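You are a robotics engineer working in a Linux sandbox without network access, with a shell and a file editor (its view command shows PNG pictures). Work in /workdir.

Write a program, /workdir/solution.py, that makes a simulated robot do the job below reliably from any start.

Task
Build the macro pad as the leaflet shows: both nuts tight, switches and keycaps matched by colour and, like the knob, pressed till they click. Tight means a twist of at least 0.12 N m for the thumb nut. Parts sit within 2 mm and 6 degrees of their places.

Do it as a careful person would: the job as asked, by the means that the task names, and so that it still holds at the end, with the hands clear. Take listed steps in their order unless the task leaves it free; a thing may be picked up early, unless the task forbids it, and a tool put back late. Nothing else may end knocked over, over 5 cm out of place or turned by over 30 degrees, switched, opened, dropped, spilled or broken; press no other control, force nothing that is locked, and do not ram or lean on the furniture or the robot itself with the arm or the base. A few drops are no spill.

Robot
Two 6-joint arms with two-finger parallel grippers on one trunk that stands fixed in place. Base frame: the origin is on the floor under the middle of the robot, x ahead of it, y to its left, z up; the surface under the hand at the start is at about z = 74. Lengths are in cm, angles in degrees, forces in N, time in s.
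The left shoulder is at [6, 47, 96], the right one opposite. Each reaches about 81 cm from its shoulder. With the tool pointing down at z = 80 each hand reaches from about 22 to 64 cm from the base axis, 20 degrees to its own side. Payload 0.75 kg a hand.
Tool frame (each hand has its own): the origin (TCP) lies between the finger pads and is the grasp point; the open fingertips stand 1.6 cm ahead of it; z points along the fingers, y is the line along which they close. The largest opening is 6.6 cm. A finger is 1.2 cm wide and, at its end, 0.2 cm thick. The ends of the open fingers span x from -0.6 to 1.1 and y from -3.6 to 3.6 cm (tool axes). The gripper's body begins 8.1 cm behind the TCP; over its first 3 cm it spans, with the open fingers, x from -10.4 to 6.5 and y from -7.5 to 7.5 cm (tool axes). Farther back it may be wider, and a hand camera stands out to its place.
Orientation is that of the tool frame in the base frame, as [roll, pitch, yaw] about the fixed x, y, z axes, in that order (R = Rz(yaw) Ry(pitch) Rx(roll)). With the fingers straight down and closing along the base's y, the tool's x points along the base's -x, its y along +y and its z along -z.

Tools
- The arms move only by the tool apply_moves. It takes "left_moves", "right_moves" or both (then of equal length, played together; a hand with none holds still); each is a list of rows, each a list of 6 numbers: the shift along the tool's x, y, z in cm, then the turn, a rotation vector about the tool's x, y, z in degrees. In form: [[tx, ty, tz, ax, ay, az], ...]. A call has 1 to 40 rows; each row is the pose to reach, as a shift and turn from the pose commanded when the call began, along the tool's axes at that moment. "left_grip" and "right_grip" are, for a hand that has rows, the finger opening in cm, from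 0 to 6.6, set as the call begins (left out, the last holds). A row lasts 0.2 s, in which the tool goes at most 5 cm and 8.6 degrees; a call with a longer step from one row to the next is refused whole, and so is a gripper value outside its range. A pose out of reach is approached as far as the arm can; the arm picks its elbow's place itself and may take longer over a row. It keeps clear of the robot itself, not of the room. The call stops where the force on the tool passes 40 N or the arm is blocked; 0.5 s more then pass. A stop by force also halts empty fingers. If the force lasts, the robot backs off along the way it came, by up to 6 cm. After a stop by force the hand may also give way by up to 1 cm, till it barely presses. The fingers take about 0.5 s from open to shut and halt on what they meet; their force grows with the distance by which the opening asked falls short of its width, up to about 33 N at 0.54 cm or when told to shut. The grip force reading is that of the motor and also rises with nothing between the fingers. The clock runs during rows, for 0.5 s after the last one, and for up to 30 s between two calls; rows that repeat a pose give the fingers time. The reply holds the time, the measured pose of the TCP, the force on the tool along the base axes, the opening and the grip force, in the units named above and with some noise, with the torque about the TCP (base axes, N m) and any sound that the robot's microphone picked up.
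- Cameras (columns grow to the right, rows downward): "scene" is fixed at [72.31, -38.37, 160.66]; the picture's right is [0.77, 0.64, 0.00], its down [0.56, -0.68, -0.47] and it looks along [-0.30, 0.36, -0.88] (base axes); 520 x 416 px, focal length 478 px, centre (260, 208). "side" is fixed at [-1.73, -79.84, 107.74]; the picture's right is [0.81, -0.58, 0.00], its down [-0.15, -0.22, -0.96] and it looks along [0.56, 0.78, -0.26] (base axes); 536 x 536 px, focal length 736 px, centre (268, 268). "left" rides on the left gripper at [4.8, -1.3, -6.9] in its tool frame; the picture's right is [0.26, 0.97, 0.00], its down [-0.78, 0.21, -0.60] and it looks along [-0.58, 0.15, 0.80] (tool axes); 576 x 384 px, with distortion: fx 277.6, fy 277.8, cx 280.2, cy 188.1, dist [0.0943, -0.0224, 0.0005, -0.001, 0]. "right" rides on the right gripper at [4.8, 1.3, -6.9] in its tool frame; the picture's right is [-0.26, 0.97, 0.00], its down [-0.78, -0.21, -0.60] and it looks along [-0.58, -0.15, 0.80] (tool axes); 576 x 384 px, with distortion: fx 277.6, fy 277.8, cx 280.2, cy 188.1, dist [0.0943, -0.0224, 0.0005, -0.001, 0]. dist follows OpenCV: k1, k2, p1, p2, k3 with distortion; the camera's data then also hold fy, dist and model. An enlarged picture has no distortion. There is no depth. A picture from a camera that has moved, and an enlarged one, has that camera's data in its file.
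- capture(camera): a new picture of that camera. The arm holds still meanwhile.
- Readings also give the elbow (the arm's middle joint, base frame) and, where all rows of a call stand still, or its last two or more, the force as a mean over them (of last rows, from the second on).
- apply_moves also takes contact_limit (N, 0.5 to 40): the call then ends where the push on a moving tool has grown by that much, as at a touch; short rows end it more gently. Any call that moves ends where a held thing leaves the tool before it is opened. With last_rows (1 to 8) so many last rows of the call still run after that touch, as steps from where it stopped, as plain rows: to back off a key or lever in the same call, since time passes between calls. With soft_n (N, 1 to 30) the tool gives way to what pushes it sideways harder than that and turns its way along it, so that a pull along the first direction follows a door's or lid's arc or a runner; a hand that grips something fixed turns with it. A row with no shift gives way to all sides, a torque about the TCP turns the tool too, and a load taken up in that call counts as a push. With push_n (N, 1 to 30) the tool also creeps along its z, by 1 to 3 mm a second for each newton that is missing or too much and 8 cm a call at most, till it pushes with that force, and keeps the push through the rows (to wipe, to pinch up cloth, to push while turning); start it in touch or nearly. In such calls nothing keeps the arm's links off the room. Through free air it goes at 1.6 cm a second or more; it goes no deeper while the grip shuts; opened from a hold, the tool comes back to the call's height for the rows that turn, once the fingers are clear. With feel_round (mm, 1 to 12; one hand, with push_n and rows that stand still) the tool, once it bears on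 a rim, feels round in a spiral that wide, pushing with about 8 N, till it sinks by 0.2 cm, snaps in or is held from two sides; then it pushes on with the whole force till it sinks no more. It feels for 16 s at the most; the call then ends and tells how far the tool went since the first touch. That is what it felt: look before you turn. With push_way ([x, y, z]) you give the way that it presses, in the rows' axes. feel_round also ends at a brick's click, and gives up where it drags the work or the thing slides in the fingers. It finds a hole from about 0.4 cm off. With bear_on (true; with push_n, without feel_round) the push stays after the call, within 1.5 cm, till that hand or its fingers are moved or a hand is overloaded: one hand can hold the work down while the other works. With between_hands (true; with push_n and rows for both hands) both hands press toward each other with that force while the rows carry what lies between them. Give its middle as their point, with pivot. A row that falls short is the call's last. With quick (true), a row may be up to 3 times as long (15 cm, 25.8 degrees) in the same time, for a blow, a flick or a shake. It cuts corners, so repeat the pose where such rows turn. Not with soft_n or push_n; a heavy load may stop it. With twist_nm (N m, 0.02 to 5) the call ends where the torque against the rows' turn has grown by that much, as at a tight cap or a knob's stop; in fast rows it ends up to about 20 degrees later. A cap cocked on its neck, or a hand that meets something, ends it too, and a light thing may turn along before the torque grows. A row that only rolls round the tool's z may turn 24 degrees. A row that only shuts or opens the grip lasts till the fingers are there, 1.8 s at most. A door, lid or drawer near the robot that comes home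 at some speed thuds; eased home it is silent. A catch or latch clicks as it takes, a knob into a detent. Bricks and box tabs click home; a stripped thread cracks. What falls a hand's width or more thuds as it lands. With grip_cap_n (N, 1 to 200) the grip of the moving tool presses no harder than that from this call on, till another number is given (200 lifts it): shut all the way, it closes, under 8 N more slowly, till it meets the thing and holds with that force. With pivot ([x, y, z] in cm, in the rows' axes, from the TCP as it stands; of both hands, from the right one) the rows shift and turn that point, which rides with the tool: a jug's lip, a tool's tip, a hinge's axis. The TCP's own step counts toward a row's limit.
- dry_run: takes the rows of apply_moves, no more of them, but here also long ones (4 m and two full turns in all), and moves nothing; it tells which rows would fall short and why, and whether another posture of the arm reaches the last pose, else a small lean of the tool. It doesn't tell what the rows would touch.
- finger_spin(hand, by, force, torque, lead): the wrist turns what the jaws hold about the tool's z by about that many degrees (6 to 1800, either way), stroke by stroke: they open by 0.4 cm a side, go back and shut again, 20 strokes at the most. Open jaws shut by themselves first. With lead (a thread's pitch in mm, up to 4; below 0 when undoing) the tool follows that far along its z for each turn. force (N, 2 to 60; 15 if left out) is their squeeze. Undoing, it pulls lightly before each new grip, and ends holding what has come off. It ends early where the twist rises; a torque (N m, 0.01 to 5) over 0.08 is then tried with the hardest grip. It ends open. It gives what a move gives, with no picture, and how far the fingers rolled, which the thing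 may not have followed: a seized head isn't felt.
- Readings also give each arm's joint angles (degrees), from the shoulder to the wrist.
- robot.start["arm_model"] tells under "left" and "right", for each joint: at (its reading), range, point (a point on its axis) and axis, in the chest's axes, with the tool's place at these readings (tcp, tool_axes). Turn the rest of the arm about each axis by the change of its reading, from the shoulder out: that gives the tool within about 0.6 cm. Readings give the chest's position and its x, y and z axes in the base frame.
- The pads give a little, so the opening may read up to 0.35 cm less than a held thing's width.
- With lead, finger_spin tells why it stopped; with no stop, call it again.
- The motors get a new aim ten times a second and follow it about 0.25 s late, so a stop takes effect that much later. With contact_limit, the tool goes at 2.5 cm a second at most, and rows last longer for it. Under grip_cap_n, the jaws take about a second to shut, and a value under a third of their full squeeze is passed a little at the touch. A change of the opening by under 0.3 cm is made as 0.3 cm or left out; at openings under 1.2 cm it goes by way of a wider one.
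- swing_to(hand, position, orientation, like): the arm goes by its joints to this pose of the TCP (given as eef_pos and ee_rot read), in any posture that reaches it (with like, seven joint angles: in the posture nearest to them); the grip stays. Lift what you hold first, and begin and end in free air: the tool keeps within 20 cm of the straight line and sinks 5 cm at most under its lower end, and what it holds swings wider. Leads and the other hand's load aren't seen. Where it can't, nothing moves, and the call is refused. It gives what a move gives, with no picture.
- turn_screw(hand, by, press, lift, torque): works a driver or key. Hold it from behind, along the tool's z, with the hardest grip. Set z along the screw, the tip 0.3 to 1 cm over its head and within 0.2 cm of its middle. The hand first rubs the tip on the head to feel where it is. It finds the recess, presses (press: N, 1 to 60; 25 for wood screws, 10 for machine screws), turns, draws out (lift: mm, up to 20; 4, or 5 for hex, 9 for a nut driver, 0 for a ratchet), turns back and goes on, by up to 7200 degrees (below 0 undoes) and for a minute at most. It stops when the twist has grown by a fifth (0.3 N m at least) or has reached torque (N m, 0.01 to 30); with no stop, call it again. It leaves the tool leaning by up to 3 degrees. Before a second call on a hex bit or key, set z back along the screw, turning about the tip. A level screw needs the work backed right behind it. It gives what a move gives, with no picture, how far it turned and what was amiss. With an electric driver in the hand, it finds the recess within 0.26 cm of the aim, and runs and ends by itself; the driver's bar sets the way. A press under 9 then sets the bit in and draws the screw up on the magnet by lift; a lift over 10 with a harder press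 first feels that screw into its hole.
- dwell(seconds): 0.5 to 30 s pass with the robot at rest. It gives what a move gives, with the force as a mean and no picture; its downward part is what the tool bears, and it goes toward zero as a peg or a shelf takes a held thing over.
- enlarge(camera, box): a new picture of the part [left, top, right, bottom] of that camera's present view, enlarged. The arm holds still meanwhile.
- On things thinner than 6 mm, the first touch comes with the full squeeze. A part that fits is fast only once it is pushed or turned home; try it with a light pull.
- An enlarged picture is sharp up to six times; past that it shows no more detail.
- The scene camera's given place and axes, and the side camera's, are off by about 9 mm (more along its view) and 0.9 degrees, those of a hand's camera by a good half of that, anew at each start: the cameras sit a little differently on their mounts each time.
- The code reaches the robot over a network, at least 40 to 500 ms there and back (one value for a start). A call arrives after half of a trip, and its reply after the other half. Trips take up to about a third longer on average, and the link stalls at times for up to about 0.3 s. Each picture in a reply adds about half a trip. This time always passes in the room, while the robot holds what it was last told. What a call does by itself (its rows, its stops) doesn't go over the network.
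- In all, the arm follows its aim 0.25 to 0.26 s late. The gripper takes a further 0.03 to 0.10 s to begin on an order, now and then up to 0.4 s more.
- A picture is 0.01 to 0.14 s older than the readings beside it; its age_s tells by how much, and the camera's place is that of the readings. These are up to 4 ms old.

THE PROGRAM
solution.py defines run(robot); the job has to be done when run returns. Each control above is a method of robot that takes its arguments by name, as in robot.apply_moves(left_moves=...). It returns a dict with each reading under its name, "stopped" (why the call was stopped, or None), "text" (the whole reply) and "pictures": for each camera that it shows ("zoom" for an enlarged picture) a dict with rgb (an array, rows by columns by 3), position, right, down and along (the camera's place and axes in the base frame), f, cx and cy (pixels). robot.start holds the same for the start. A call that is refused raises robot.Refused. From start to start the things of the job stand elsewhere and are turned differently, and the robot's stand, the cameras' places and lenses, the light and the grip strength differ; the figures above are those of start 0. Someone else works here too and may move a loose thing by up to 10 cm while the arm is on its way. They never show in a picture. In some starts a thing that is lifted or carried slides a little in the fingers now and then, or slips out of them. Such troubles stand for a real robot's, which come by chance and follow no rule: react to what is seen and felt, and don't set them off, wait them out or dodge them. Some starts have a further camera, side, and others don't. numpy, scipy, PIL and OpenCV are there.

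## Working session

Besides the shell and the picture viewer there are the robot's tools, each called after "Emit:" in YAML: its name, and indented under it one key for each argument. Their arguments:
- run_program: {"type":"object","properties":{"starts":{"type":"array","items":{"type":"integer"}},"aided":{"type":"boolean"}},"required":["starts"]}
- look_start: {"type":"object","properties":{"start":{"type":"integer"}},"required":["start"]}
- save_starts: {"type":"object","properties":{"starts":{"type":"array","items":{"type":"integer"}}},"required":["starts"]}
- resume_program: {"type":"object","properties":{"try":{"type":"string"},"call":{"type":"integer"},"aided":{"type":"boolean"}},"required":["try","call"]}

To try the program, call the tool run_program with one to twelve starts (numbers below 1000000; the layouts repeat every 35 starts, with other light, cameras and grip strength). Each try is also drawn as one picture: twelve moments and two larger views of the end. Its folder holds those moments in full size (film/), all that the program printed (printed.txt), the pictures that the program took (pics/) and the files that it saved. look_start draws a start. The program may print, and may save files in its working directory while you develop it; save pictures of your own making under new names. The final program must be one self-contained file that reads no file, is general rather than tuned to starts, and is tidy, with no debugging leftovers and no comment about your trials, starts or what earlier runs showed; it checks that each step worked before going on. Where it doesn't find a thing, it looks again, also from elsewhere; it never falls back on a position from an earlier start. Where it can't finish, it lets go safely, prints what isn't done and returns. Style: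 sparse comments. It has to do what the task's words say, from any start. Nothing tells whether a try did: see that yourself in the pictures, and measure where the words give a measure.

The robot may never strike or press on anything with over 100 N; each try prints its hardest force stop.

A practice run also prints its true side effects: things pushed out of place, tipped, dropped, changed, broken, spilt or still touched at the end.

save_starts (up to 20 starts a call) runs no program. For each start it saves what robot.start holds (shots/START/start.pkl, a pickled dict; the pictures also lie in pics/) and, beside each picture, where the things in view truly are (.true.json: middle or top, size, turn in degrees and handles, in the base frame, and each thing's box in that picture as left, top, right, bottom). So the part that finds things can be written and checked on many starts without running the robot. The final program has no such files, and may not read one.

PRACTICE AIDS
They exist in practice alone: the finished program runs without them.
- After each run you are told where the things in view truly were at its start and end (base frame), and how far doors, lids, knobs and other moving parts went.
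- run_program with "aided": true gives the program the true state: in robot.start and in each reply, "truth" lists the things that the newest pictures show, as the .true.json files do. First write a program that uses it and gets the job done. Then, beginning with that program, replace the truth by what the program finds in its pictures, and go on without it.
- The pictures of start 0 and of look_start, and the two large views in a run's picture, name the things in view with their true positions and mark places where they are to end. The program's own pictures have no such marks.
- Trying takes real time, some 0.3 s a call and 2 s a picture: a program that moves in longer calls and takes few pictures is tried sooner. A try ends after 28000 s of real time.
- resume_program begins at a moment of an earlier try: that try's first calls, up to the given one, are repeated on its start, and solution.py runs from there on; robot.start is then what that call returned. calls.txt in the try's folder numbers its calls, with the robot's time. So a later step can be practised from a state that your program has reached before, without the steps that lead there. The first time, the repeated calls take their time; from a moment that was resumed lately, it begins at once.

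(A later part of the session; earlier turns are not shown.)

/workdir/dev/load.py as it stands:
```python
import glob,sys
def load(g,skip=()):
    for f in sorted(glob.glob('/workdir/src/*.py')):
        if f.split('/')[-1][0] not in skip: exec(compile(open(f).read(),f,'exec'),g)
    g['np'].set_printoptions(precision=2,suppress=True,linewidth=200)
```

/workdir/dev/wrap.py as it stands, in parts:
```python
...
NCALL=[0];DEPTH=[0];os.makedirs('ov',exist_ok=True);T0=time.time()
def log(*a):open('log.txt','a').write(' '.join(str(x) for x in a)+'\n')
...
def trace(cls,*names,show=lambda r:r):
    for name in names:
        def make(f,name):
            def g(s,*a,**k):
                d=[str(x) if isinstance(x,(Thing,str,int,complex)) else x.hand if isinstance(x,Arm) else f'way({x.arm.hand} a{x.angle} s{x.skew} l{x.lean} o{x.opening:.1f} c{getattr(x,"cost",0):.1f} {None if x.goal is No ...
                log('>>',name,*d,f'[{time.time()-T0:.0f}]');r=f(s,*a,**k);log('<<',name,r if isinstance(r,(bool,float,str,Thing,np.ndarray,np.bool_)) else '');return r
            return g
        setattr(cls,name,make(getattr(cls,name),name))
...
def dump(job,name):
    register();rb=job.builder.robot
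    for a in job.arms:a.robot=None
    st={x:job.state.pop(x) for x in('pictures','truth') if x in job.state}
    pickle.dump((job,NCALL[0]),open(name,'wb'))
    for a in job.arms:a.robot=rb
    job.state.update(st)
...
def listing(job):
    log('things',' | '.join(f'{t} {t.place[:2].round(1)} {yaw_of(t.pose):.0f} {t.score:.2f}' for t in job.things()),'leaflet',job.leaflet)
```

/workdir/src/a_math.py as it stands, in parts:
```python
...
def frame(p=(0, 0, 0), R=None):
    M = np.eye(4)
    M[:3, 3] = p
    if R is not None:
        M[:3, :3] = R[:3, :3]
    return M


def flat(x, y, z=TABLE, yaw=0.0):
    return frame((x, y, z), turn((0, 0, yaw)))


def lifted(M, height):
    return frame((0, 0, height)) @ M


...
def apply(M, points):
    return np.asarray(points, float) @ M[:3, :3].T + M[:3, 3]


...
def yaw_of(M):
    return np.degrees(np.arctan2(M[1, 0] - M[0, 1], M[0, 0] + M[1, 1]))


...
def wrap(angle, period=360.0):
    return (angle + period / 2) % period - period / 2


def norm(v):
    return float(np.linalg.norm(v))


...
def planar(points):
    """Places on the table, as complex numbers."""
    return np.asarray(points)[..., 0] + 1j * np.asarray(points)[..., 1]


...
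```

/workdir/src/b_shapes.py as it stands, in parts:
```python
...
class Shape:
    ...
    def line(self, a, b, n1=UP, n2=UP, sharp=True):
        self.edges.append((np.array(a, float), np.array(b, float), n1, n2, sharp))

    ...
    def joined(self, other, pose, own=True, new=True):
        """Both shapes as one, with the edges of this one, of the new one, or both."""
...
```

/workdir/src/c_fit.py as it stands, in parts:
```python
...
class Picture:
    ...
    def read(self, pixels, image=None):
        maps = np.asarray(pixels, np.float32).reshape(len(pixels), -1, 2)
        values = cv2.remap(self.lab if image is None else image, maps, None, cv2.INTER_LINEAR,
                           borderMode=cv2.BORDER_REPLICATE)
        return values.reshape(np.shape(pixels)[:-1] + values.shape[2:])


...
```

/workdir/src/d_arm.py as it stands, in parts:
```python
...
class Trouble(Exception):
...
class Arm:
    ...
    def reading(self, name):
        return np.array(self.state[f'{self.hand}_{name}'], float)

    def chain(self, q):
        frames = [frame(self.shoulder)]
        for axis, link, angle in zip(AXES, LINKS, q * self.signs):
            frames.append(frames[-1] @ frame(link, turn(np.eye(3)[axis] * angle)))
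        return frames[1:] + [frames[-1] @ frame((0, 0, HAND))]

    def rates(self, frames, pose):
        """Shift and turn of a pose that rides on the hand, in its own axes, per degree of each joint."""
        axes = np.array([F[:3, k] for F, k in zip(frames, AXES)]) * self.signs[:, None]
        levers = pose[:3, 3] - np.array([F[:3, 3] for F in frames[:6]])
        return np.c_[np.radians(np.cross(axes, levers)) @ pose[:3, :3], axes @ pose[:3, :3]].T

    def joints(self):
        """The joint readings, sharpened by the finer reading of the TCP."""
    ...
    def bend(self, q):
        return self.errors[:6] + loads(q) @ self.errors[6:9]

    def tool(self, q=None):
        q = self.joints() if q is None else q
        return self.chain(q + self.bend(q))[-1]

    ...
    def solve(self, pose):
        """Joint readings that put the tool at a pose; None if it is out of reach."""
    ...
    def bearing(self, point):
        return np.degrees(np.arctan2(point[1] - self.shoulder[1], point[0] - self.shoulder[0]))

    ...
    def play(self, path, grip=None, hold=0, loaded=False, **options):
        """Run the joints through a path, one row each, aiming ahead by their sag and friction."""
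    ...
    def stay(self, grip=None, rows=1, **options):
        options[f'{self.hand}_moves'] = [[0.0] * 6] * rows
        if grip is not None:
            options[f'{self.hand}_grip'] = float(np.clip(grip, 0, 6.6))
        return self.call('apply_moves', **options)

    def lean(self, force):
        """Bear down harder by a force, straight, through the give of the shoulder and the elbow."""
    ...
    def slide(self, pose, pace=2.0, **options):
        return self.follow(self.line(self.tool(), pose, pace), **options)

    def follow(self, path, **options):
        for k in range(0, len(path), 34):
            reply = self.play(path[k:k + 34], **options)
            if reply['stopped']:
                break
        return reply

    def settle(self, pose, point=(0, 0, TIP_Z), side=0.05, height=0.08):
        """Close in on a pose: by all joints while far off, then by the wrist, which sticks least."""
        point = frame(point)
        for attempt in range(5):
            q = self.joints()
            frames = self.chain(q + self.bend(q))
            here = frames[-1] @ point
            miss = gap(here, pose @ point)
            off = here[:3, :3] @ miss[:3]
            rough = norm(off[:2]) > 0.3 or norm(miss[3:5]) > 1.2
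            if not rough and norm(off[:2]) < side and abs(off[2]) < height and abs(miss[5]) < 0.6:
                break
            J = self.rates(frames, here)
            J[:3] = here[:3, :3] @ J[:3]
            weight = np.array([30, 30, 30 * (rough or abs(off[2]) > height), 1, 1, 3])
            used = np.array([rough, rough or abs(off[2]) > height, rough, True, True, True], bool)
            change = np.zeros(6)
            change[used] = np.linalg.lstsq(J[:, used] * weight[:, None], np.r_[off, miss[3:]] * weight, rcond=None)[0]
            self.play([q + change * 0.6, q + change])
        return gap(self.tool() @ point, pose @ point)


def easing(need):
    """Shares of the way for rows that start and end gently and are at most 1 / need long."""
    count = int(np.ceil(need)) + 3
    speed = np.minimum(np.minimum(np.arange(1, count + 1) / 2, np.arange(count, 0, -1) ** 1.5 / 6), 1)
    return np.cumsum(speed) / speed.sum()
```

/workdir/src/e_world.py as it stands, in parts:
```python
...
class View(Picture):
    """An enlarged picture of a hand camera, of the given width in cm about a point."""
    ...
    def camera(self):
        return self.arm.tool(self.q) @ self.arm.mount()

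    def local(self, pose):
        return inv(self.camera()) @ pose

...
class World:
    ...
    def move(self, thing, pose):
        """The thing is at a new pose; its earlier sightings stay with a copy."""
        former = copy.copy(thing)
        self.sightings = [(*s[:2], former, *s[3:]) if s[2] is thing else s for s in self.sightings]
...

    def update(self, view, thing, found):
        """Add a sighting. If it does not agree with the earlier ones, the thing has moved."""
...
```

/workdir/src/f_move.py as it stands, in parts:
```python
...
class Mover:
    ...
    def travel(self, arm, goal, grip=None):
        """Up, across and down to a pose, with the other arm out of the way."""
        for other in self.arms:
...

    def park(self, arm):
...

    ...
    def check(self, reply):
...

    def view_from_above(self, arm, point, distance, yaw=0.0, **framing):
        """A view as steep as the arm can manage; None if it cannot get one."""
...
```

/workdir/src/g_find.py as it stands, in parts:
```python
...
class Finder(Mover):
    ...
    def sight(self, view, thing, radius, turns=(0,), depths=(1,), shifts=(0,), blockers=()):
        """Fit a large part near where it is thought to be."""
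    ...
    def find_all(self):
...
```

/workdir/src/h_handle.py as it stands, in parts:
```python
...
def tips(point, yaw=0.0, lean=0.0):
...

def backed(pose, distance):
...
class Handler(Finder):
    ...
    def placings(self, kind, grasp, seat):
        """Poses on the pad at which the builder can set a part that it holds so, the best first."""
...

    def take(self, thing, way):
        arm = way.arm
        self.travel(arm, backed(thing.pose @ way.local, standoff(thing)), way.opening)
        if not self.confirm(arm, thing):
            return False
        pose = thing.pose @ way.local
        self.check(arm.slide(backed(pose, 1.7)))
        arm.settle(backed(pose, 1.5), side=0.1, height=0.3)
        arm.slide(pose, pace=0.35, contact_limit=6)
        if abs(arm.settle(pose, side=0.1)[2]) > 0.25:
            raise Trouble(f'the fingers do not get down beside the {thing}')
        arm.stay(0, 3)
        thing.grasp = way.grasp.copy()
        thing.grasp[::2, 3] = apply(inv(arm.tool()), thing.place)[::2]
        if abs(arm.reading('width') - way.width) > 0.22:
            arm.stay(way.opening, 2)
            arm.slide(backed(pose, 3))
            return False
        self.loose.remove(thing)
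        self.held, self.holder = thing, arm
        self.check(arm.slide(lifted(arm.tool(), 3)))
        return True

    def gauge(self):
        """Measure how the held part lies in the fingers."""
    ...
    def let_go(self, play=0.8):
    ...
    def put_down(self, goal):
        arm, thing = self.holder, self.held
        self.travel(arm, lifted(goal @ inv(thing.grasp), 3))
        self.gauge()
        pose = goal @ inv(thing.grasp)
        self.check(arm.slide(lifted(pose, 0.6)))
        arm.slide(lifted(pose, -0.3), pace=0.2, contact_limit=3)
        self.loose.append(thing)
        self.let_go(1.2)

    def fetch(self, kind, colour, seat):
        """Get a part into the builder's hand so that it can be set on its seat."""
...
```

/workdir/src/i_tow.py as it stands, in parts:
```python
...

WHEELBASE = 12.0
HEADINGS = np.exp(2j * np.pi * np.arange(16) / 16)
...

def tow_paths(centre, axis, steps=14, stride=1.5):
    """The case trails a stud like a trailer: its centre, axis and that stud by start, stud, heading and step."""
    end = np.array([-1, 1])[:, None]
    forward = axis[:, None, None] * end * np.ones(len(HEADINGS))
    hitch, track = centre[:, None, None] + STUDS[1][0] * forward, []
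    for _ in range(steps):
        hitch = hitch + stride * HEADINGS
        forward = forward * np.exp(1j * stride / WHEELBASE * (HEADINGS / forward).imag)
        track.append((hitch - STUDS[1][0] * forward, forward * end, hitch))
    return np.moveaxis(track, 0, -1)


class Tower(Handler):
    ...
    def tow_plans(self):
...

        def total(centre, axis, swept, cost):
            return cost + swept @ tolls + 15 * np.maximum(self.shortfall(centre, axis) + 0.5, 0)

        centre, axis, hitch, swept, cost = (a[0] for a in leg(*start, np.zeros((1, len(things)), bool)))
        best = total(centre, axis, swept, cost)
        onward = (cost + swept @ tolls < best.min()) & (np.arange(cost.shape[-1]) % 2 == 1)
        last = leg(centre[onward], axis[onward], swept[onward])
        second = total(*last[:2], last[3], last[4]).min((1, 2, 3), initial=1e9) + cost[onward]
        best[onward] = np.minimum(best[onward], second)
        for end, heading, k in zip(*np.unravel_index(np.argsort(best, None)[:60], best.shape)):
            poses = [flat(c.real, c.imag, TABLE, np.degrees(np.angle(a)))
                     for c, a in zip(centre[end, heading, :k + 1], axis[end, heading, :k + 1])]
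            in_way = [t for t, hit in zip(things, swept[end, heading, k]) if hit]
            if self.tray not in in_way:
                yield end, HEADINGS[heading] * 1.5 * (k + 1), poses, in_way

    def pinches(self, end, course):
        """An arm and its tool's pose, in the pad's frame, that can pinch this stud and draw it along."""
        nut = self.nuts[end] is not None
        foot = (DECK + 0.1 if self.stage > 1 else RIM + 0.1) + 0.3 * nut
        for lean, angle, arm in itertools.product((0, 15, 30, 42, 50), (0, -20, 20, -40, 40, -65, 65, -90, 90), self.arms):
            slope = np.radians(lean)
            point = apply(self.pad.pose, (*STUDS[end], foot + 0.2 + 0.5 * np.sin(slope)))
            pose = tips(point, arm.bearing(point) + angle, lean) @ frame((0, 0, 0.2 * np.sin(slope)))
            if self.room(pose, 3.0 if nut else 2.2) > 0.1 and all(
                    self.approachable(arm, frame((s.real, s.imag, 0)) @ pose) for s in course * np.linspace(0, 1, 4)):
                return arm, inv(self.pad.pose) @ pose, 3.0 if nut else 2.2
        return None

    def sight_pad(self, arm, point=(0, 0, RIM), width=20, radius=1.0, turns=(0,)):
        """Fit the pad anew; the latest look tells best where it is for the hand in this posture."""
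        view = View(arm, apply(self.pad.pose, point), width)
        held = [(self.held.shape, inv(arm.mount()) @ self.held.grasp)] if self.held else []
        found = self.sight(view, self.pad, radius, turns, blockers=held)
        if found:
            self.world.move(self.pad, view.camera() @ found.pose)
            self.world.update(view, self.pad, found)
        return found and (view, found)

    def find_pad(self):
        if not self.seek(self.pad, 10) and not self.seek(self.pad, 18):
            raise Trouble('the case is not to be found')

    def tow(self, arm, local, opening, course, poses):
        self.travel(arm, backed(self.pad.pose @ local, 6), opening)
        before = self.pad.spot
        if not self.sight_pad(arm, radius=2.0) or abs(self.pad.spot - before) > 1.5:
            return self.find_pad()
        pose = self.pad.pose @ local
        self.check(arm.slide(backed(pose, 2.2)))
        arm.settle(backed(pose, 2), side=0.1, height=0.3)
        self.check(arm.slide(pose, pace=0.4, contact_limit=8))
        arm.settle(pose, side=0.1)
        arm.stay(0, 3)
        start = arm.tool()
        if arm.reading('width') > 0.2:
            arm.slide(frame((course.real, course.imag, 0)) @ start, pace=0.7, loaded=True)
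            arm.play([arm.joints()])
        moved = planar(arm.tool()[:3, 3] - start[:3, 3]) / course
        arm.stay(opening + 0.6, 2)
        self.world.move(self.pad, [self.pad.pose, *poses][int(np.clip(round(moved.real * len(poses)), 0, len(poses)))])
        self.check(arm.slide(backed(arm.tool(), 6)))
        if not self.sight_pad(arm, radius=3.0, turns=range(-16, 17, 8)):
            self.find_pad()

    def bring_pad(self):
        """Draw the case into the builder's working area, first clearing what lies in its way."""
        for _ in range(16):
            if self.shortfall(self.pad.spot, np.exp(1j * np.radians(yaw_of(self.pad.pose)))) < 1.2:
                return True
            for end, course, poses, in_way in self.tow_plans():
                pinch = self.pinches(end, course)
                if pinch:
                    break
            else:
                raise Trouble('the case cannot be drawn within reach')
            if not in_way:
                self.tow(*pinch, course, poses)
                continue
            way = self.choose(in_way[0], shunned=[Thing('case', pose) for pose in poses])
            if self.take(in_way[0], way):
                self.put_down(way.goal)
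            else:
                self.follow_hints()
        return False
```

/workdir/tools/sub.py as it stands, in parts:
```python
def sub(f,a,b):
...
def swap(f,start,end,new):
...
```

View /workdir/view/m.png

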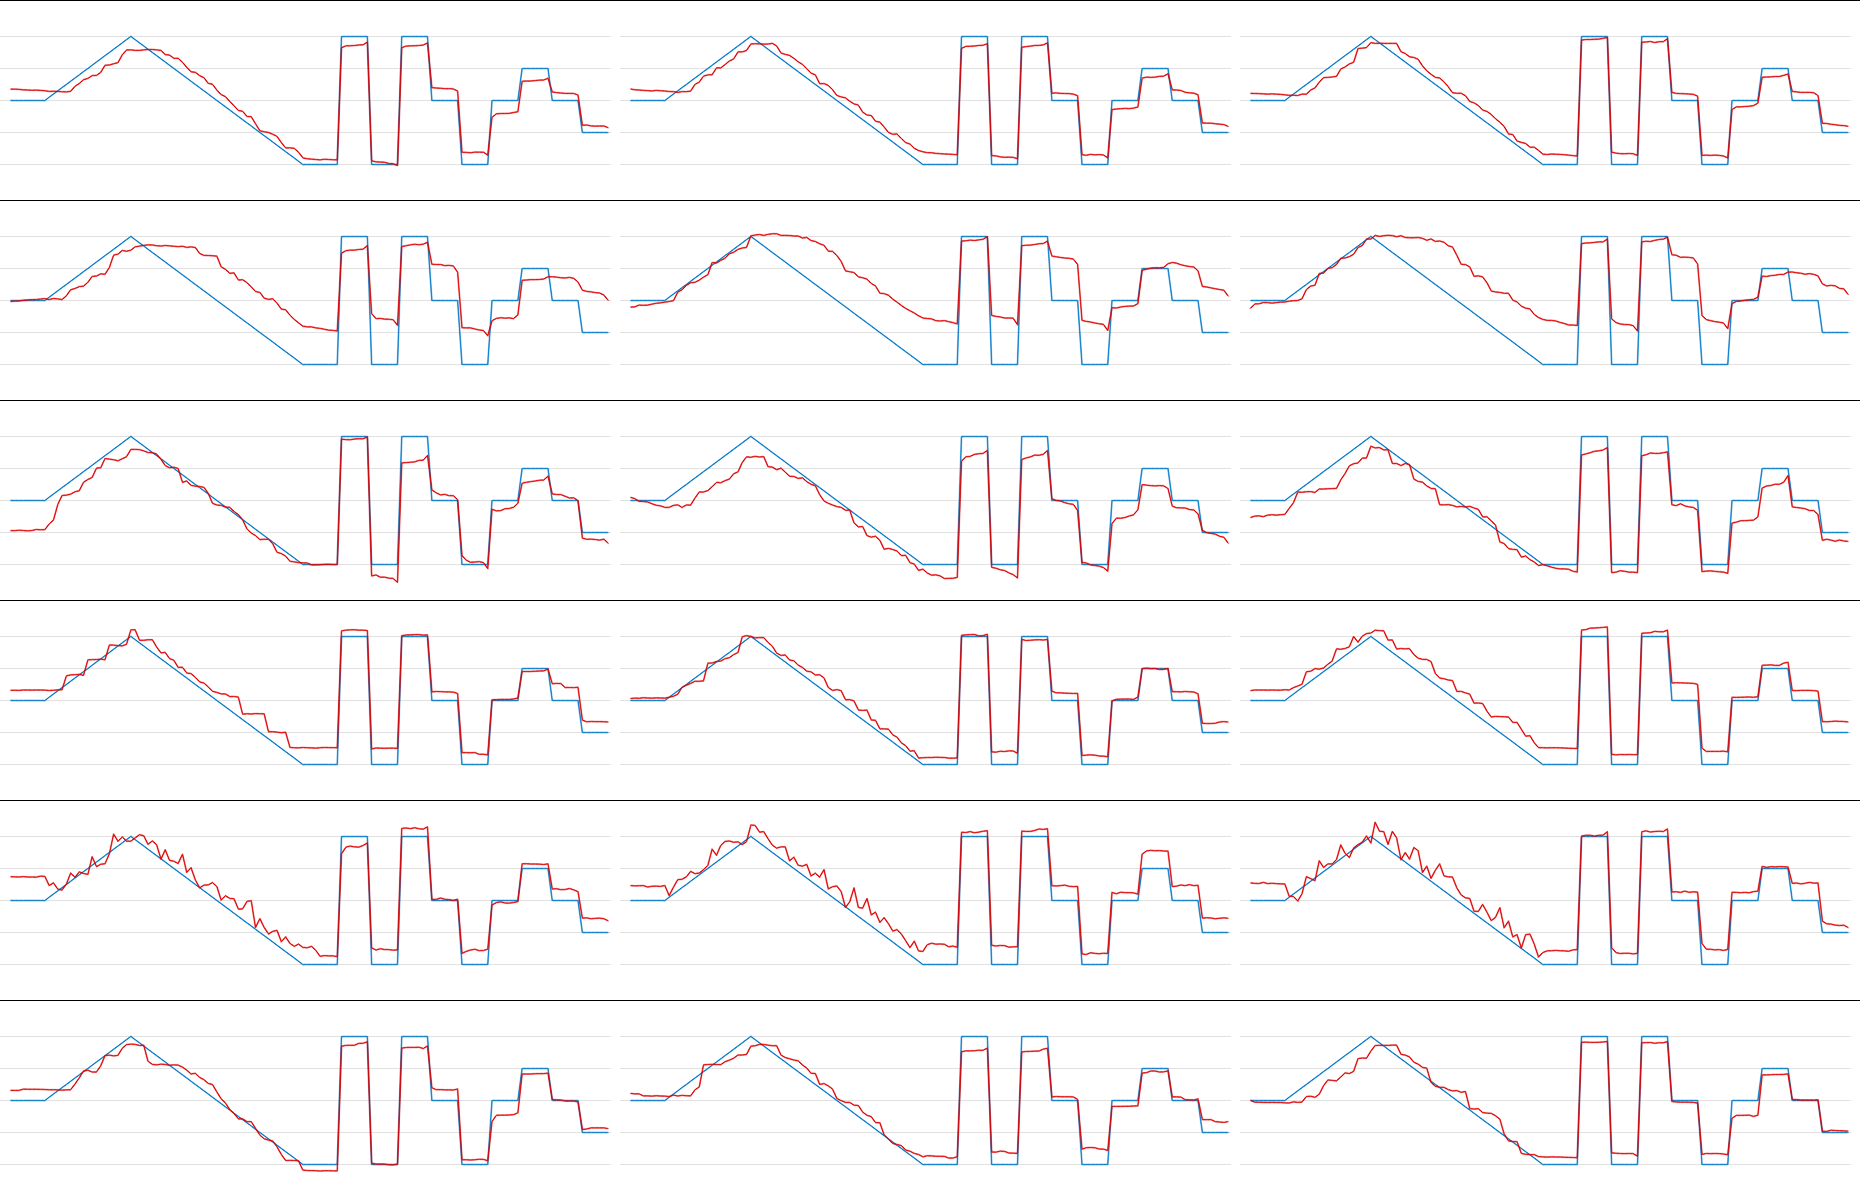

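```bash
cd /workdir
cat > /tmp/e.py <<'EOF'
from sub import *
swap('d','    def settle','def easing','''    def miss(self, pose, point):
        """Where a point of the tool has yet to go, in base axes, and the turn that is left."""
        here = self.tool() @ frame(point)
        return apply(pose, point) - here[:3, 3], gap(here, pose)[3:]

    def nudge(self, pose, point, drop, **options):
        """One step: down, and sideways onto a pose by the wrist, which sticks least, unless that is far off."""
        q, (off, twist) = self.joints(), self.miss(pose, point)
        frames = self.chain(q + self.bend(q))
        here = frames[-1] @ frame(point)
        J = self.rates(frames, here)
        J[:3] = here[:3, :3] @ J[:3]
        if norm(off[:2]) > 0.3 or norm(twist[:2]) > 1.3:
            change = np.linalg.solve(J, np.r_[off[:2], -drop, twist])
        else:
            weight = np.array([30, 30, 0, 1, 1, 3])
            change = np.linalg.solve(J, np.r_[0, 0, -drop, 0, 0, 0])
            change[3:] += np.linalg.lstsq(J[:, 3:] * weight[:, None], np.r_[off, twist] * weight, rcond=None)[0]
        reply = self.play([q + change * 0.6, q + change], **options)
        if reply['stopped']:
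            raise Trouble(reply['stopped'])

    def settle(self, pose, point=(PAD_X, 0, TIP_Z), side=0.1, height=0.2):
        for _ in range(4):
            off, twist = self.miss(pose, point)
            if norm(off[:2]) < side and abs(off[2]) < height and norm(twist[:2]) < 1.3 and abs(twist[2]) < 0.6:
                break
            self.nudge(pose, point, -off[2] * (abs(off[2]) > height))

    def sink(self, pose, point=(PAD_X, 0, TIP_Z), near=0.08):
        """Step down to a pose, or till something bears the tool; how far above the pose it ends."""
        height, extra, free = -self.miss(pose, point)[0][2], 0.0, 3.0
        for _ in range(16):
            if height < near:
                break
            self.nudge(pose, point, min(height, 0.22) + extra, loaded=True)
            before, height = height, -self.miss(pose, point)[0][2]
            force = self.reading('wrist_force')[2]
            if before - height < 0.08:
                if force > free + 3:
                    break
                extra += 0.07
        return height


''')
sub('h','''        self.check(arm.slide(backed(pose, 1.7)))
        arm.settle(backed(pose, 1.5), side=0.1, height=0.3)
        arm.slide(pose, pace=0.35, contact_limit=6)
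        if abs(arm.settle(pose, side=0.1)[2]) > 0.25:
            raise Trouble(f'the fingers do not get down beside the {thing}')
        arm.stay(0, 3)
''','''        self.close_in(arm, pose, thing.kind in LARGE)
        arm.stay(0, 3)
''')
sub('h','''    def take(self''','''    def close_in(self, arm, pose, narrow):
        """Bring the open fingers down to a grasp."""
        over = lifted(pose, 0.9 if narrow else 0.4)
        self.check(arm.follow(arm.line(arm.tool(), backed(over, 1.5)) + arm.line(backed(over, 1.5), over, 0.5)))
        arm.settle(over, side=0.12 if narrow else 0.25, height=0.35)
        if arm.sink(pose) > 0.25:
            raise Trouble('the fingers do not get down beside the part')

    def take(self''')
sub('h','''        self.check(arm.slide(lifted(pose, 0.6)))
        arm.slide(lifted(pose, -0.3), pace=0.2, contact_limit=3)
''','''        self.check(arm.slide(lifted(pose, 0.4), pace=1.0))
        arm.sink(lifted(pose, -0.15))
''')
sub('i_tow','WHEELBASE = 12.0','WHEELBASE = 13.2')
swap('i_tow','        second = total','    def pinches','''        second = (total(*last[:2], last[3], last[4]) + cost[onward][:, None, None, None]).reshape(onward.sum(), cost.size)
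        direct, slots = best.copy(), np.cumsum(onward).reshape(best.shape) - 1
        best[onward] = np.minimum(best[onward], second.min(1))
        for end, heading, k in zip(*np.unravel_index(np.argsort(best, None)[:60], best.shape)):
            track = list(zip(centre[end, heading, :k + 1], axis[end, heading, :k + 1]))
            if best[end, heading, k] < direct[end, heading, k]:
                slot = slots[end, heading, k]
                *choice, n = np.unravel_index(second[slot].argmin(), best.shape)
                track += zip(last[0][(slot, *choice)][:n + 1], last[1][(slot, *choice)][:n + 1])
            poses = [flat(c.real, c.imag, TABLE, np.degrees(np.angle(a))) for c, a in track]
            in_way = [t for t, hit in zip(things, swept[end, heading, k]) if hit]
            if self.tray not in in_way:
                yield end, HEADINGS[heading] * STRIDE * (k + 1), poses, in_way

''')
sub('i_tow','WHEELBASE = 13.2','WHEELBASE, STRIDE = 13.2, 1.5')
sub('i_tow','steps=14, stride=1.5','steps=14')
sub('i_tow','''hitch + stride * HEADINGS
        forward = forward * np.exp(1j * stride /''','''hitch + STRIDE * HEADINGS
        forward = forward * np.exp(1j * STRIDE /''')
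swap('i_tow','        pose = self.pad.pose @ local\n','    def bring_pad','''        self.close_in(arm, self.pad.pose @ local, False)
        arm.stay(0, 3)
        start = arm.tool()
        if arm.reading('width') > 0.2:
            arm.slide(frame((course.real, course.imag, 0)) @ start, pace=0.7, loaded=True)
            arm.play([arm.joints()])
        strides = round(abs(planar(arm.tool()[:3, 3] - start[:3, 3])) / STRIDE)
        arm.stay(opening + 0.6, 2)
        self.world.move(self.pad, [self.pad.pose, *poses][min(strides, len(poses))])
        self.check(arm.slide(backed(arm.tool(), 4)))
        view = self.view_from_above(self.builder, self.pad.place, 26, self.builder.bearing(self.pad.place), width=26)
        if not (view and self.sight_pad(view, 3.0, range(-16, 17, 8))):
            self.find_pad()

''')
swap('i_tow','    def sight_pad','    def find_pad','''    def sight_pad(self, view, radius=1.0, turns=(0,), blockers=()):
        """Fit the pad anew; the latest look tells best where it is for the hand in this posture."""
        held = [(self.held.shape, inv(view.arm.mount()) @ self.held.grasp)] if self.held else []
        found = self.sight(view, self.pad, radius, turns, blockers=[*held, *blockers])
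        if found:
            self.world.move(self.pad, view.camera() @ found.pose)
            self.world.update(view, self.pad, found)
        return found

''')
sub('i_tow','self.sight_pad(arm, radius=2.0)','self.sight_pad(View(arm, self.pad.place + RIM * UP, 22), 2.0)')
EOF
PYTHONPATH=tools python3 /tmp/e.py
cat > src/j_build.py <<'EOF'


# ---------------------------------------------------------------- building the pad

ORDER = ('yellow', 'orange', 'red', 'pink', 'purple', 'blue', 'green')
# Height of a part's foot when it is home; above that, where it first meets the pad and where it rests when entered.
FITS = {'board': (FLOOR, 0.6, 0.0), 'plate': (RIM, 1.5, 0.0), 'nut': (DECK, 1.0, 0.5),
        'switch': (RIM, 0.5, 0.12), 'cap': (RIM + 1.15, 0.35, 0.12), 'knob': (FLOOR + 1.4, 1.2, 0.2)}
PROBES = np.r_[0, 0, 0.08 * HEADINGS[[0, 8, 4, 12]], 0.15 * HEADINGS[[2, 10, 6, 14]]]


class Job(Tower):
    def offer(self, seat):
        """Enter the held part into its seat; the pose at which it is home there."""
        arm, thing = self.builder, self.held
        _, entry, rest = FITS[thing.kind]
        home = self.placings(thing.kind, thing.grasp, seat)[0]
        for attempt, probe in enumerate(PROBES):
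            if attempt % 4 == 0:
                above = lifted(self.pad.pose @ home @ inv(thing.grasp), entry + 3)
                self.travel(arm, above @ frame((0, 7.5 * (thing.kind in LARGE), 0)))
                self.gauge()
                if not self.sight_pad(View(arm, apply(self.pad.pose, home[:3, 3]), 24 if thing.kind in LARGE else 12)):
                    raise Trouble('the pad is not where it was')
                if thing.kind in LARGE:
                    self.check(arm.slide(above))
            pose, point = frame((probe.real, probe.imag, 0)) @ self.pad.pose @ home @ inv(thing.grasp), thing.grasp[:3, 3]
            self.check(arm.slide(lifted(pose, entry + 0.35), pace=1.0))
            arm.settle(lifted(pose, entry + 0.3), point, 0.08)
            height = arm.sink(lifted(pose, rest - 0.15), point) + rest - 0.15
            log('   OFFER', thing, attempt, round(height, 2), arm.miss(pose, point))
            if height < (entry + rest) / 2 + 0.1 * (thing.kind == 'nut'):
                return home
        raise Trouble(f'the {thing} does not enter its place')

    def press(self, limit=30):
        """Bear down harder and harder; whether it clicked."""
        arm = self.builder
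        for _ in range(9):
            reply = arm.lean(5)
            if 'heard' in reply['text']:
                return True
            if reply['stopped'] or arm.reading('wrist_force')[2] > limit:
                break
        return False

    def inspect(self, kind, home, heights=(0.0,)):
        """How a part lies against its home, seen in one picture with the pad; None if it is not there."""
        view = View(self.builder, apply(self.pad.pose, home[:3, 3] + 0.5 * UP), 22 if kind in LARGE else 11)
        pad = self.sight_pad(view, blockers=[(SHAPES[kind], view.local(self.pad.pose @ lifted(home, heights[-1] / 2)))])
        due = (pad.pose if pad else view.local(self.pad.pose)) @ home
        spread = (0.2, 0.2, 0.3, 5, 5, 3) if kind in LARGE else (0.03, 0.03, 0.5, 2, 2, 2)
        blockers = [(self.pad.shape, due @ inv(home))]
        found = max((fit(view, SHAPES[kind], due @ frame(h * UP), spread, 0.15, blockers, spacing=3) for h in heights),
                    key=lambda f: f.score)
        log('   INSPECT', kind, round(found.score, 2), gap(due, found.pose))
        return gap(due, found.pose) if found.score > 0.5 else None

    def mount(self, kind, home):
        own = kind != 'plate'
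        self.pad.shape = self.pad.shape.joined(SHAPES[kind], home, own)
        self.world.move(self.pad, self.pad.pose)

    def lay(self, kind):
        seat = frame(FITS[kind][0] * UP)
        self.fetch(kind, None, seat)
        self.offer(seat)
        self.let_go(0.7)
        self.check(self.builder.slide(lifted(self.builder.tool(), 4)))
        off = self.inspect(kind, seat)
        self.mount(kind, seat)
        self.stage += 1

    def stroke(self, seat, height, sweep, twist):
        """Grip the nut and turn it clockwise; whether the twist rose."""
        arm, centre = self.builder, apply(self.pad.pose, seat[:3, 3] + (max(height, 0) + HOLDS['nut'][0]) * UP)
        first = arm.bearing(centre) + sweep / 2
        here = arm.tool()
        back = yaw_of(here @ DOWN) - arm.bearing(centre)
        over = centre + 0.3 * UP
        if here[2, 3] > tips(over)[2, 3] + 0.5:
            self.travel(arm, tips(over + 1.5 * UP, first), 2.8)
            self.check(arm.slide(tips(over, first), pace=0.6))
        else:
            angles = wrap(back) + (sweep / 2 - wrap(back)) * easing((sweep / 2 - wrap(back)) / 8)
            self.check(arm.follow([arm.solve(tips(over, arm.bearing(centre) + a)) for a in angles]))
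        arm.settle(tips(over, first), height=0.35)
        arm.sink(tips(centre, first), near=0.12)
        arm.stay(0, 2)
        if abs(arm.reading('width') - HOLDS['nut'][1]) > 0.22:
            raise Trouble('the nut is not between the fingers')
        path = [arm.solve(tips(centre - 0.08 * angle / 360 * UP, first - angle)) for angle in np.linspace(0, sweep, 35)[1:]]
        reply = arm.play(path, loaded=True, twist_nm=twist)
        turned = wrap(first - yaw_of(arm.tool() @ DOWN) - sweep / 2) + sweep / 2
        log('   STROKE', round(turned), reply['stopped'], arm.reading('ft_torque'))
        arm.play([arm.joints()], grip=2.8, hold=2)
        return bool(reply['stopped']), turned

    def screw(self, end):
        arm, seat = self.builder, frame((*STUDS[end], DECK))
        self.fetch('nut', None, seat)
        self.offer(seat)
        self.let_go(1.0)
        for _ in range(8):
            off = self.inspect('nut', seat, (0, 0.25, 0.5, 0.75))
            height = off[2]
            for _ in range(3):
                stopped, turned = self.stroke(seat, height, 270, 0.15)
                height -= 0.08 * turned / 360
                if stopped:
                    break
            self.check(arm.slide(lifted(arm.tool(), 3.5)))
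            if stopped and height < 0.1:
                break
        off = self.inspect('nut', seat, (0, 0.25))
        self.mount('nut', seat)
        self.nuts[end] = True

    def click(self, kind, colour, place):
        seat = frame((*place, FITS[kind][0]))
        self.fetch(kind, colour, seat)
        home = self.offer(seat)
        clicked = self.press()
        log('   CLICK', kind, colour, clicked)
        self.let_go()
        self.inspect(kind, home, (0, 0.2, 0.4))
        self.mount(kind, home)

    def steps(self):
        yield self.lay, 'board'
        yield self.lay, 'plate'
        for end in (0, 1):
            yield self.screw, end
        for kind in ('switch', 'cap'):
            for colour in ORDER:
                yield self.click, kind, colour, SEATS[colour]
        yield self.click, 'knob', None, ENCODER
EOF
cat > solution.py <<'EOF'
import sys; sys.path.insert(0,'/workdir/dev')
from load import load; load(globals()); exec(open('/workdir/dev/wrap.py').read())
trace(Job,'take','put_down','tow','find_large','survey','offer','lay','screw','click')
def run(robot):
    job=Job(robot)
    try:
        job.find_all();listing(job);dump(job,f'{NCALL[0]}.pkl')
        print(job.bring_pad(),job.pad.place,NCALL);listing(job)
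        for k,(f,*a) in enumerate(job.steps()):
            dump(job,f'{NCALL[0]}_s{k}.pkl');f(*a);print(k,NCALL[0],end='; ')
        job.park(job.builder)
    except Exception:print(traceback.format_exc()[-500:])
EOF
```

```text
(no output)
```

Emit:
run_program:
  starts: [3,4]

```text
start 3: the program ran to its end; ended at 1394 s after 622 calls; force stops 0; side effects: none; picture: runs/032_start3/film.png
truly, at the start (base frame, cm): macro pad case middle [53.6, 16.0, 75.6], turned -85.0 degrees; circuit board middle [41.7, 43.9, 76.2], turned -85.0 degrees; switch plate middle [50.5, 38.7, 75.5], turned -78.0 degrees; thumb nut middle [39.5, 7.7, 74.5], turned 111.0 degrees; thumb nut middle [47.1, 5.1, 74.5], turned -47.0 degrees; pad switch middle [42.1, -6.2, 74.8], turned 56.0 degrees; pad switch middle [38.8, 1.1, 74.8], turned -158.0 degrees; pad switch middle [33.7, -0.8, 74.8], turned -27.0 degrees; pad switch middle [37.3, -20.4, 74.8], turned -96.0 degrees; pad switch middle [38.1, 12.7, 74.8], turned -51.0 degrees; pad switch middle [51.1, -9.7, 74.8], turned -108.0 degrees; pad switch middle [46.8, -8.6, 74.8], turned -51.0 degrees; pad keycap middle [43.7, 12.0, 74.6], turned -73.0 degrees; pad keycap middle [48.0, -3.6, 74.6], turned -90.0 degrees; pad keycap middle [54.1, -1.4, 74.6], turned -5.0 degrees; pad keycap middle [45.3, -13.4, 74.6], turned -162.0 degrees
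truly, at the end (base frame, cm): macro pad case middle [45.5, 18.3, 75.6], turned -39.0 degrees; circuit board middle [45.7, 18.5, 76.5], turned -38.0 degrees; switch plate middle [45.6, 18.3, 76.0], turned -38.0 degrees; thumb nut middle [50.5, 14.3, 76.8], turned 126.0 degrees; thumb nut middle [40.5, 22.3, 76.8], turned -52.0 degrees; pad switch middle [41.5, 19.5, 76.7], turned 52.0 degrees; pad switch middle [43.5, 22.0, 76.6], turned -128.0 degrees; pad switch middle [47.6, 14.6, 76.6], turned -39.0 degrees; pad switch middle [43.6, 17.8, 76.6], turned -129.0 degrees; pad switch middle [47.6, 18.7, 76.6], turned -39.0 degrees; pad switch middle [45.6, 16.2, 76.6], turned -38.0 degrees; pad switch middle [45.6, 20.4, 76.6], turned -38.0 degrees; pad keycap middle [43.7, 12.0, 74.6], turned -73.0 degrees; pad keycap middle [48.0, -3.6, 74.6], turned -90.0 degrees; pad keycap middle [54.1, -1.4, 74.6], turned -5.0 degrees; pad keycap middle [45.3, -13.4, 74.6], turned -162.0 degrees
True [45.42 18.38 74.01] [90]
0 114; 1 148; 2 245; 3 346; 4 377; 5 435; 6 466; 7 496; 8 546; 9 594; le "/workdir/src/j_build.py", line 122, in click
    home = self.offer(seat)
  File "<string>", line 52, in g
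  File "/workdir/src/j_build.py", line 28, in offer
    self.check(arm.slide(lifted(pose, entry + 0.35), pace=1.0))
    ~~~~~~~~~~^^^^^^^^^^^^^^^^^^^^^^^^^^^^^^^^^^^^^^^^^^^^^^^^^
  File "/workdir/src/f_move.py", line 92, in check
    raise Trouble(reply['stopped'])
<run_path>.Trouble: stopped in row 6 (left hand): the held thing left the tool; the commanded pose is now the measured one

start 4: the program ran to its end; ended at 215 s after 117 calls; force stops 0; side effects: pad plate is still touched; picture: runs/032_start4/film.png
truly, at the start (base frame, cm): macro pad case middle [51.9, 19.6, 75.6], turned -110.0 degrees; circuit board middle [33.5, 33.4, 75.3], turned 172.0 degrees; switch plate middle [51.0, 38.3, 75.5], turned -85.0 degrees; thumb nut middle [42.6, 21.2, 74.5], turned -180.0 degrees; thumb nut middle [43.1, 13.5, 74.5], turned -38.0 degrees; pad switch middle [35.8, 8.8, 74.8], turned -103.0 degrees; pad switch middle [38.6, 2.2, 74.8], turned -118.0 degrees; pad switch middle [31.4, -8.9, 74.8], turned 126.0 degrees; pad switch middle [40.0, -5.2, 74.8], turned 57.0 degrees; pad switch middle [50.7, 6.1, 74.8], turned 63.0 degrees; pad switch middle [48.3, 2.5, 74.8], turned -102.0 degrees; pad switch middle [43.4, -2.4, 74.8], turned 94.0 degrees; pad keycap middle [55.3, 4.5, 74.6], turned -103.0 degrees; pad keycap middle [53.6, 0.8, 74.6], turned -94.0 degrees; pad keycap middle [62.3, -5.5, 74.6], turned -66.0 degrees; pad keycap middle [51.4, -14.5, 74.6], turned 124.0 degrees
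truly, at the end (base frame, cm): macro pad case middle [51.9, 19.6, 75.6], turned -110.0 degrees; circuit board middle [52.2, 19.5, 76.5], turned -110.0 degrees; switch plate middle [51.1, 38.3, 78.5], turned -86.0 degrees; thumb nut middle [42.6, 21.2, 74.5], turned -180.0 degrees; thumb nut middle [43.1, 13.5, 74.5], turned -38.0 degrees; pad switch middle [35.8, 8.8, 74.8], turned -103.0 degrees; pad switch middle [38.6, 2.2, 74.8], turned -118.0 degrees; pad switch middle [31.4, -8.9, 74.8], turned 126.0 degrees; pad switch middle [40.0, -5.2, 74.8], turned 57.0 degrees; pad switch middle [50.7, 6.1, 74.8], turned 63.0 degrees; pad switch middle [48.3, 2.5, 74.8], turned -102.0 degrees; pad switch middle [43.4, -2.4, 74.8], turned 94.0 degrees; pad keycap middle [55.3, 4.5, 74.6], turned -103.0 degrees; pad keycap middle [53.6, 0.8, 74.6], turned -94.0 degrees; pad keycap middle [62.3, -5.5, 74.6], turned -66.0 degrees; pad keycap middle [51.4, -14.5, 74.6], turned 124.0 degrees
True [51.53 19.54 74.  ] [77]
0 103; "/workdir/src/j_build.py", line 21, in offer
    self.travel(arm, above @ frame((0, 7.5 * (thing.kind in LARGE), 0)))
    ~~~~~~~~~~~^^^^^^^^^^^^^^^^^^^^^^^^^^^^^^^^^^^^^^^^^^^^^^^^^^^^^^^^^
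  File "/workdir/src/f_move.py", line 63, in travel
    self.cross(arm, goal, grip)
    ~~~~~~~~~~^^^^^^^^^^^^^^^^^
  File "/workdir/src/f_move.py", line 72, in cross
    raise Trouble(f'the {arm.hand} hand cannot reach {goal[:3, 3].round(1)}')
<run_path>.Trouble: the left hand cannot reach [58.4 16.6 81.8]
```

```bash
cd /workdir; grep -E 'OFFER|INSPECT|STROKE|CLICK|>> (lay|screw|click|take)' runs/032_start3/log.txt | cut -c1-170; grep -E 'OFFER|INSPECT' runs/032_start4/log.txt | cut -c1-170
```

```text
>> lay board [126]
>> take board way(left a0 s0 l0 o6.5 c1.1 None) [126]
   OFFER board 0 0.08 (array([ 0.  ,  0.05, -0.08]), array([-0.05, -0.18, -0.03]))
   INSPECT board 0.87 [ 0.02  0.02  0.11  0.04 -0.16 -0.17]
>> lay plate [160]
>> take plate way(left a0 s0 l0 o6.6 c0.7 None) [160]
   OFFER plate 0 0.03 (array([-0.07,  0.02, -0.03]), array([0.12, 0.15, 0.17]))
   INSPECT plate 0.97 [ 0.03  0.04 -0.01  0.6   0.16  0.15]
>> screw 0 [210]
>> take nut way(left a315 s0 l0 o3.1 c0.0 None) [210]
   OFFER nut 0 0.47 (array([-0.01, -0.04, -0.47]), array([-0.19, -0.21,  0.14]))
   INSPECT nut 0.8 [-0.01  0.01  0.47 -0.13  0.29  0.22]
   STROKE 269 None [-0.07 -0.07  0.08]
   STROKE 270 None [0.2  0.07 0.06]
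   STROKE 269 None [-0.17 -0.03  0.08]
   INSPECT nut 0.83 [-0.03  0.    0.33  0.17 -0.16 -0.06]
   STROKE 270 None [0.16 0.11 0.06]
   STROKE 270 None [ 0.04 -0.08  0.06]
   STROKE 269 None [-0.09 -0.07  0.08]
   INSPECT nut 0.82 [-0.03  0.    0.15  0.18 -0.16  0.33]
   STROKE 270 None [0.2  0.06 0.06]
   STROKE 269 None [-0.07 -0.02  0.09]
   STROKE 19 stopped in row 3 (left hand): the torque grew by the amount asked; the commanded pose is now the measured one [-0.07 -0.07 -0.16]
   INSPECT nut 0.78 [-0.01  0.01  0.03 -0.06  0.18 -0.34]
>> screw 1 [507]
>> take nut way(left a300 s0 l0 o3.1 c0.0 None) [507]
   OFFER nut 0 0.45 (array([-0.03,  0.01, -0.45]), array([ 0.06, -0.03,  0.07]))
   INSPECT nut 0.83 [-0.02 -0.04  0.45  0.24  0.08  0.17]
   STROKE 270 None [ 0.   -0.06  0.04]
   STROKE 270 None [ 0.02 -0.06  0.06]
   STROKE 270 None [ 0.09 -0.08  0.05]
   INSPECT nut 0.81 [-0.04 -0.02  0.34  0.39 -1.31 -0.09]
   STROKE 270 None [-0.09 -0.04  0.07]
   STROKE 270 None [0.12 0.13 0.08]
   STROKE 270 None [-0.05 -0.11  0.04]
   INSPECT nut 0.8 [-0.06 -0.02  0.12 -0.2  -1.23 -0.02]
   STROKE 270 None [-0.14 -0.08  0.  ]
   STROKE 270 None [ 0.05 -0.01  0.1 ]
   STROKE 22 stopped in row 4 (left hand): the torque grew by the amount asked; the commanded pose is now the measured one [ 0.02  0.16 -0.13]
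   INSPECT nut 0.81 [-0.02 -0.02  0.01 -0.62 -0.38 -0.45]
>> click switch yellow  [777]
>> take yellow switch way(left a270 s0 l0 o2.8 c0.0 None) [777]
   OFFER yellow switch 0 0.05 (array([-0.16, -0.01, -0.05]), array([-0.31, -0.02,  0.1 ]))
   CLICK switch yellow True
   INSPECT switch 0.72 [ 0.02 -0.   -0.02 -0.27 -0.18 -0.27]
>> click switch orange  [831]
>> take orange switch way(right a0 s0 l0 o2.8 c0.1 [31.  3.]) [831]
>> take orange switch way(left a270 s0 l0 o2.8 c0.4 None) [861]
   OFFER orange switch 0 0.37 (array([-0.05,  0.07, -0.37]), array([-0.2 ,  0.32,  0.07]))
   OFFER orange switch 1 0.06 (array([-0.05,  0.02, -0.06]), array([-0.06,  0.45, -0.04]))
   CLICK switch orange True
   INSPECT switch 0.73 [ 0.03  0.   -0.05 -0.21  0.08 -0.04]
>> click switch red  [927]
>> take red switch way(left a270 s0 l0 o2.8 c0.1 None) [927]
   OFFER red switch 0 0.04 (array([-0.08,  0.01, -0.04]), array([-0.21,  0.34,  0.1 ]))
   CLICK switch red True
   INSPECT switch 0.73 [ 0.03  0.01 -0.06  0.05  0.68 -0.03]
>> click switch pink  [977]
>> take pink switch way(left a270 s0 l0 o2.8 c0.4 None) [977]
   OFFER pink switch 0 0.07 (array([-0.08, -0.02, -0.07]), array([-0.44, -0.05, -0.05]))
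   CLICK switch pink True
   INSPECT switch 0.7 [ 0.02  0.01 -0.02 -0.12 -0.3  -0.22]
>> click switch purple  [1024]
>> take purple switch way(right a270 s0 l0 o2.8 c0.7 [32.  3.]) [1024]
>> take purple switch way(left a270 s0 l0 o2.8 c0.4 None) [1051]
   OFFER purple switch 0 0.05 (array([-0.01,  0.01, -0.05]), array([-0.13,  0.41,  0.04]))
   CLICK switch purple True
   INSPECT switch 0.73 [ 0.02  0.01 -0.06  0.27  0.32 -0.01]
>> click switch blue  [1108]
>> take blue switch way(right a90 s0 l0 o2.8 c0.4 [28.  1.]) [1108]
>> take blue switch way(left a270 s0 l0 o2.8 c0.5 None) [1136]
   OFFER blue switch 0 0.05 (array([-0.04,  0.03, -0.05]), array([ 0.08, -0.13, -0.12]))
   CLICK switch blue True
   INSPECT switch 0.72 [ 0.02  0.   -0.04 -0.    0.06 -0.27]
>> click switch green  [1187]
>> take green switch way(right a0 s0 l0 o2.8 c0.0 [32.  3.]) [1187]
>> take green switch way(left a270 s0 l0 o2.8 c0.4 None) [1211]
   OFFER board 0 0.1 (array([-0.05,  0.  , -0.1 ]), array([-0.24, -0.12,  0.08]))
   INSPECT board 0.9 [ 0.05  0.04  0.14 -0.19 -0.14  0.14]
```

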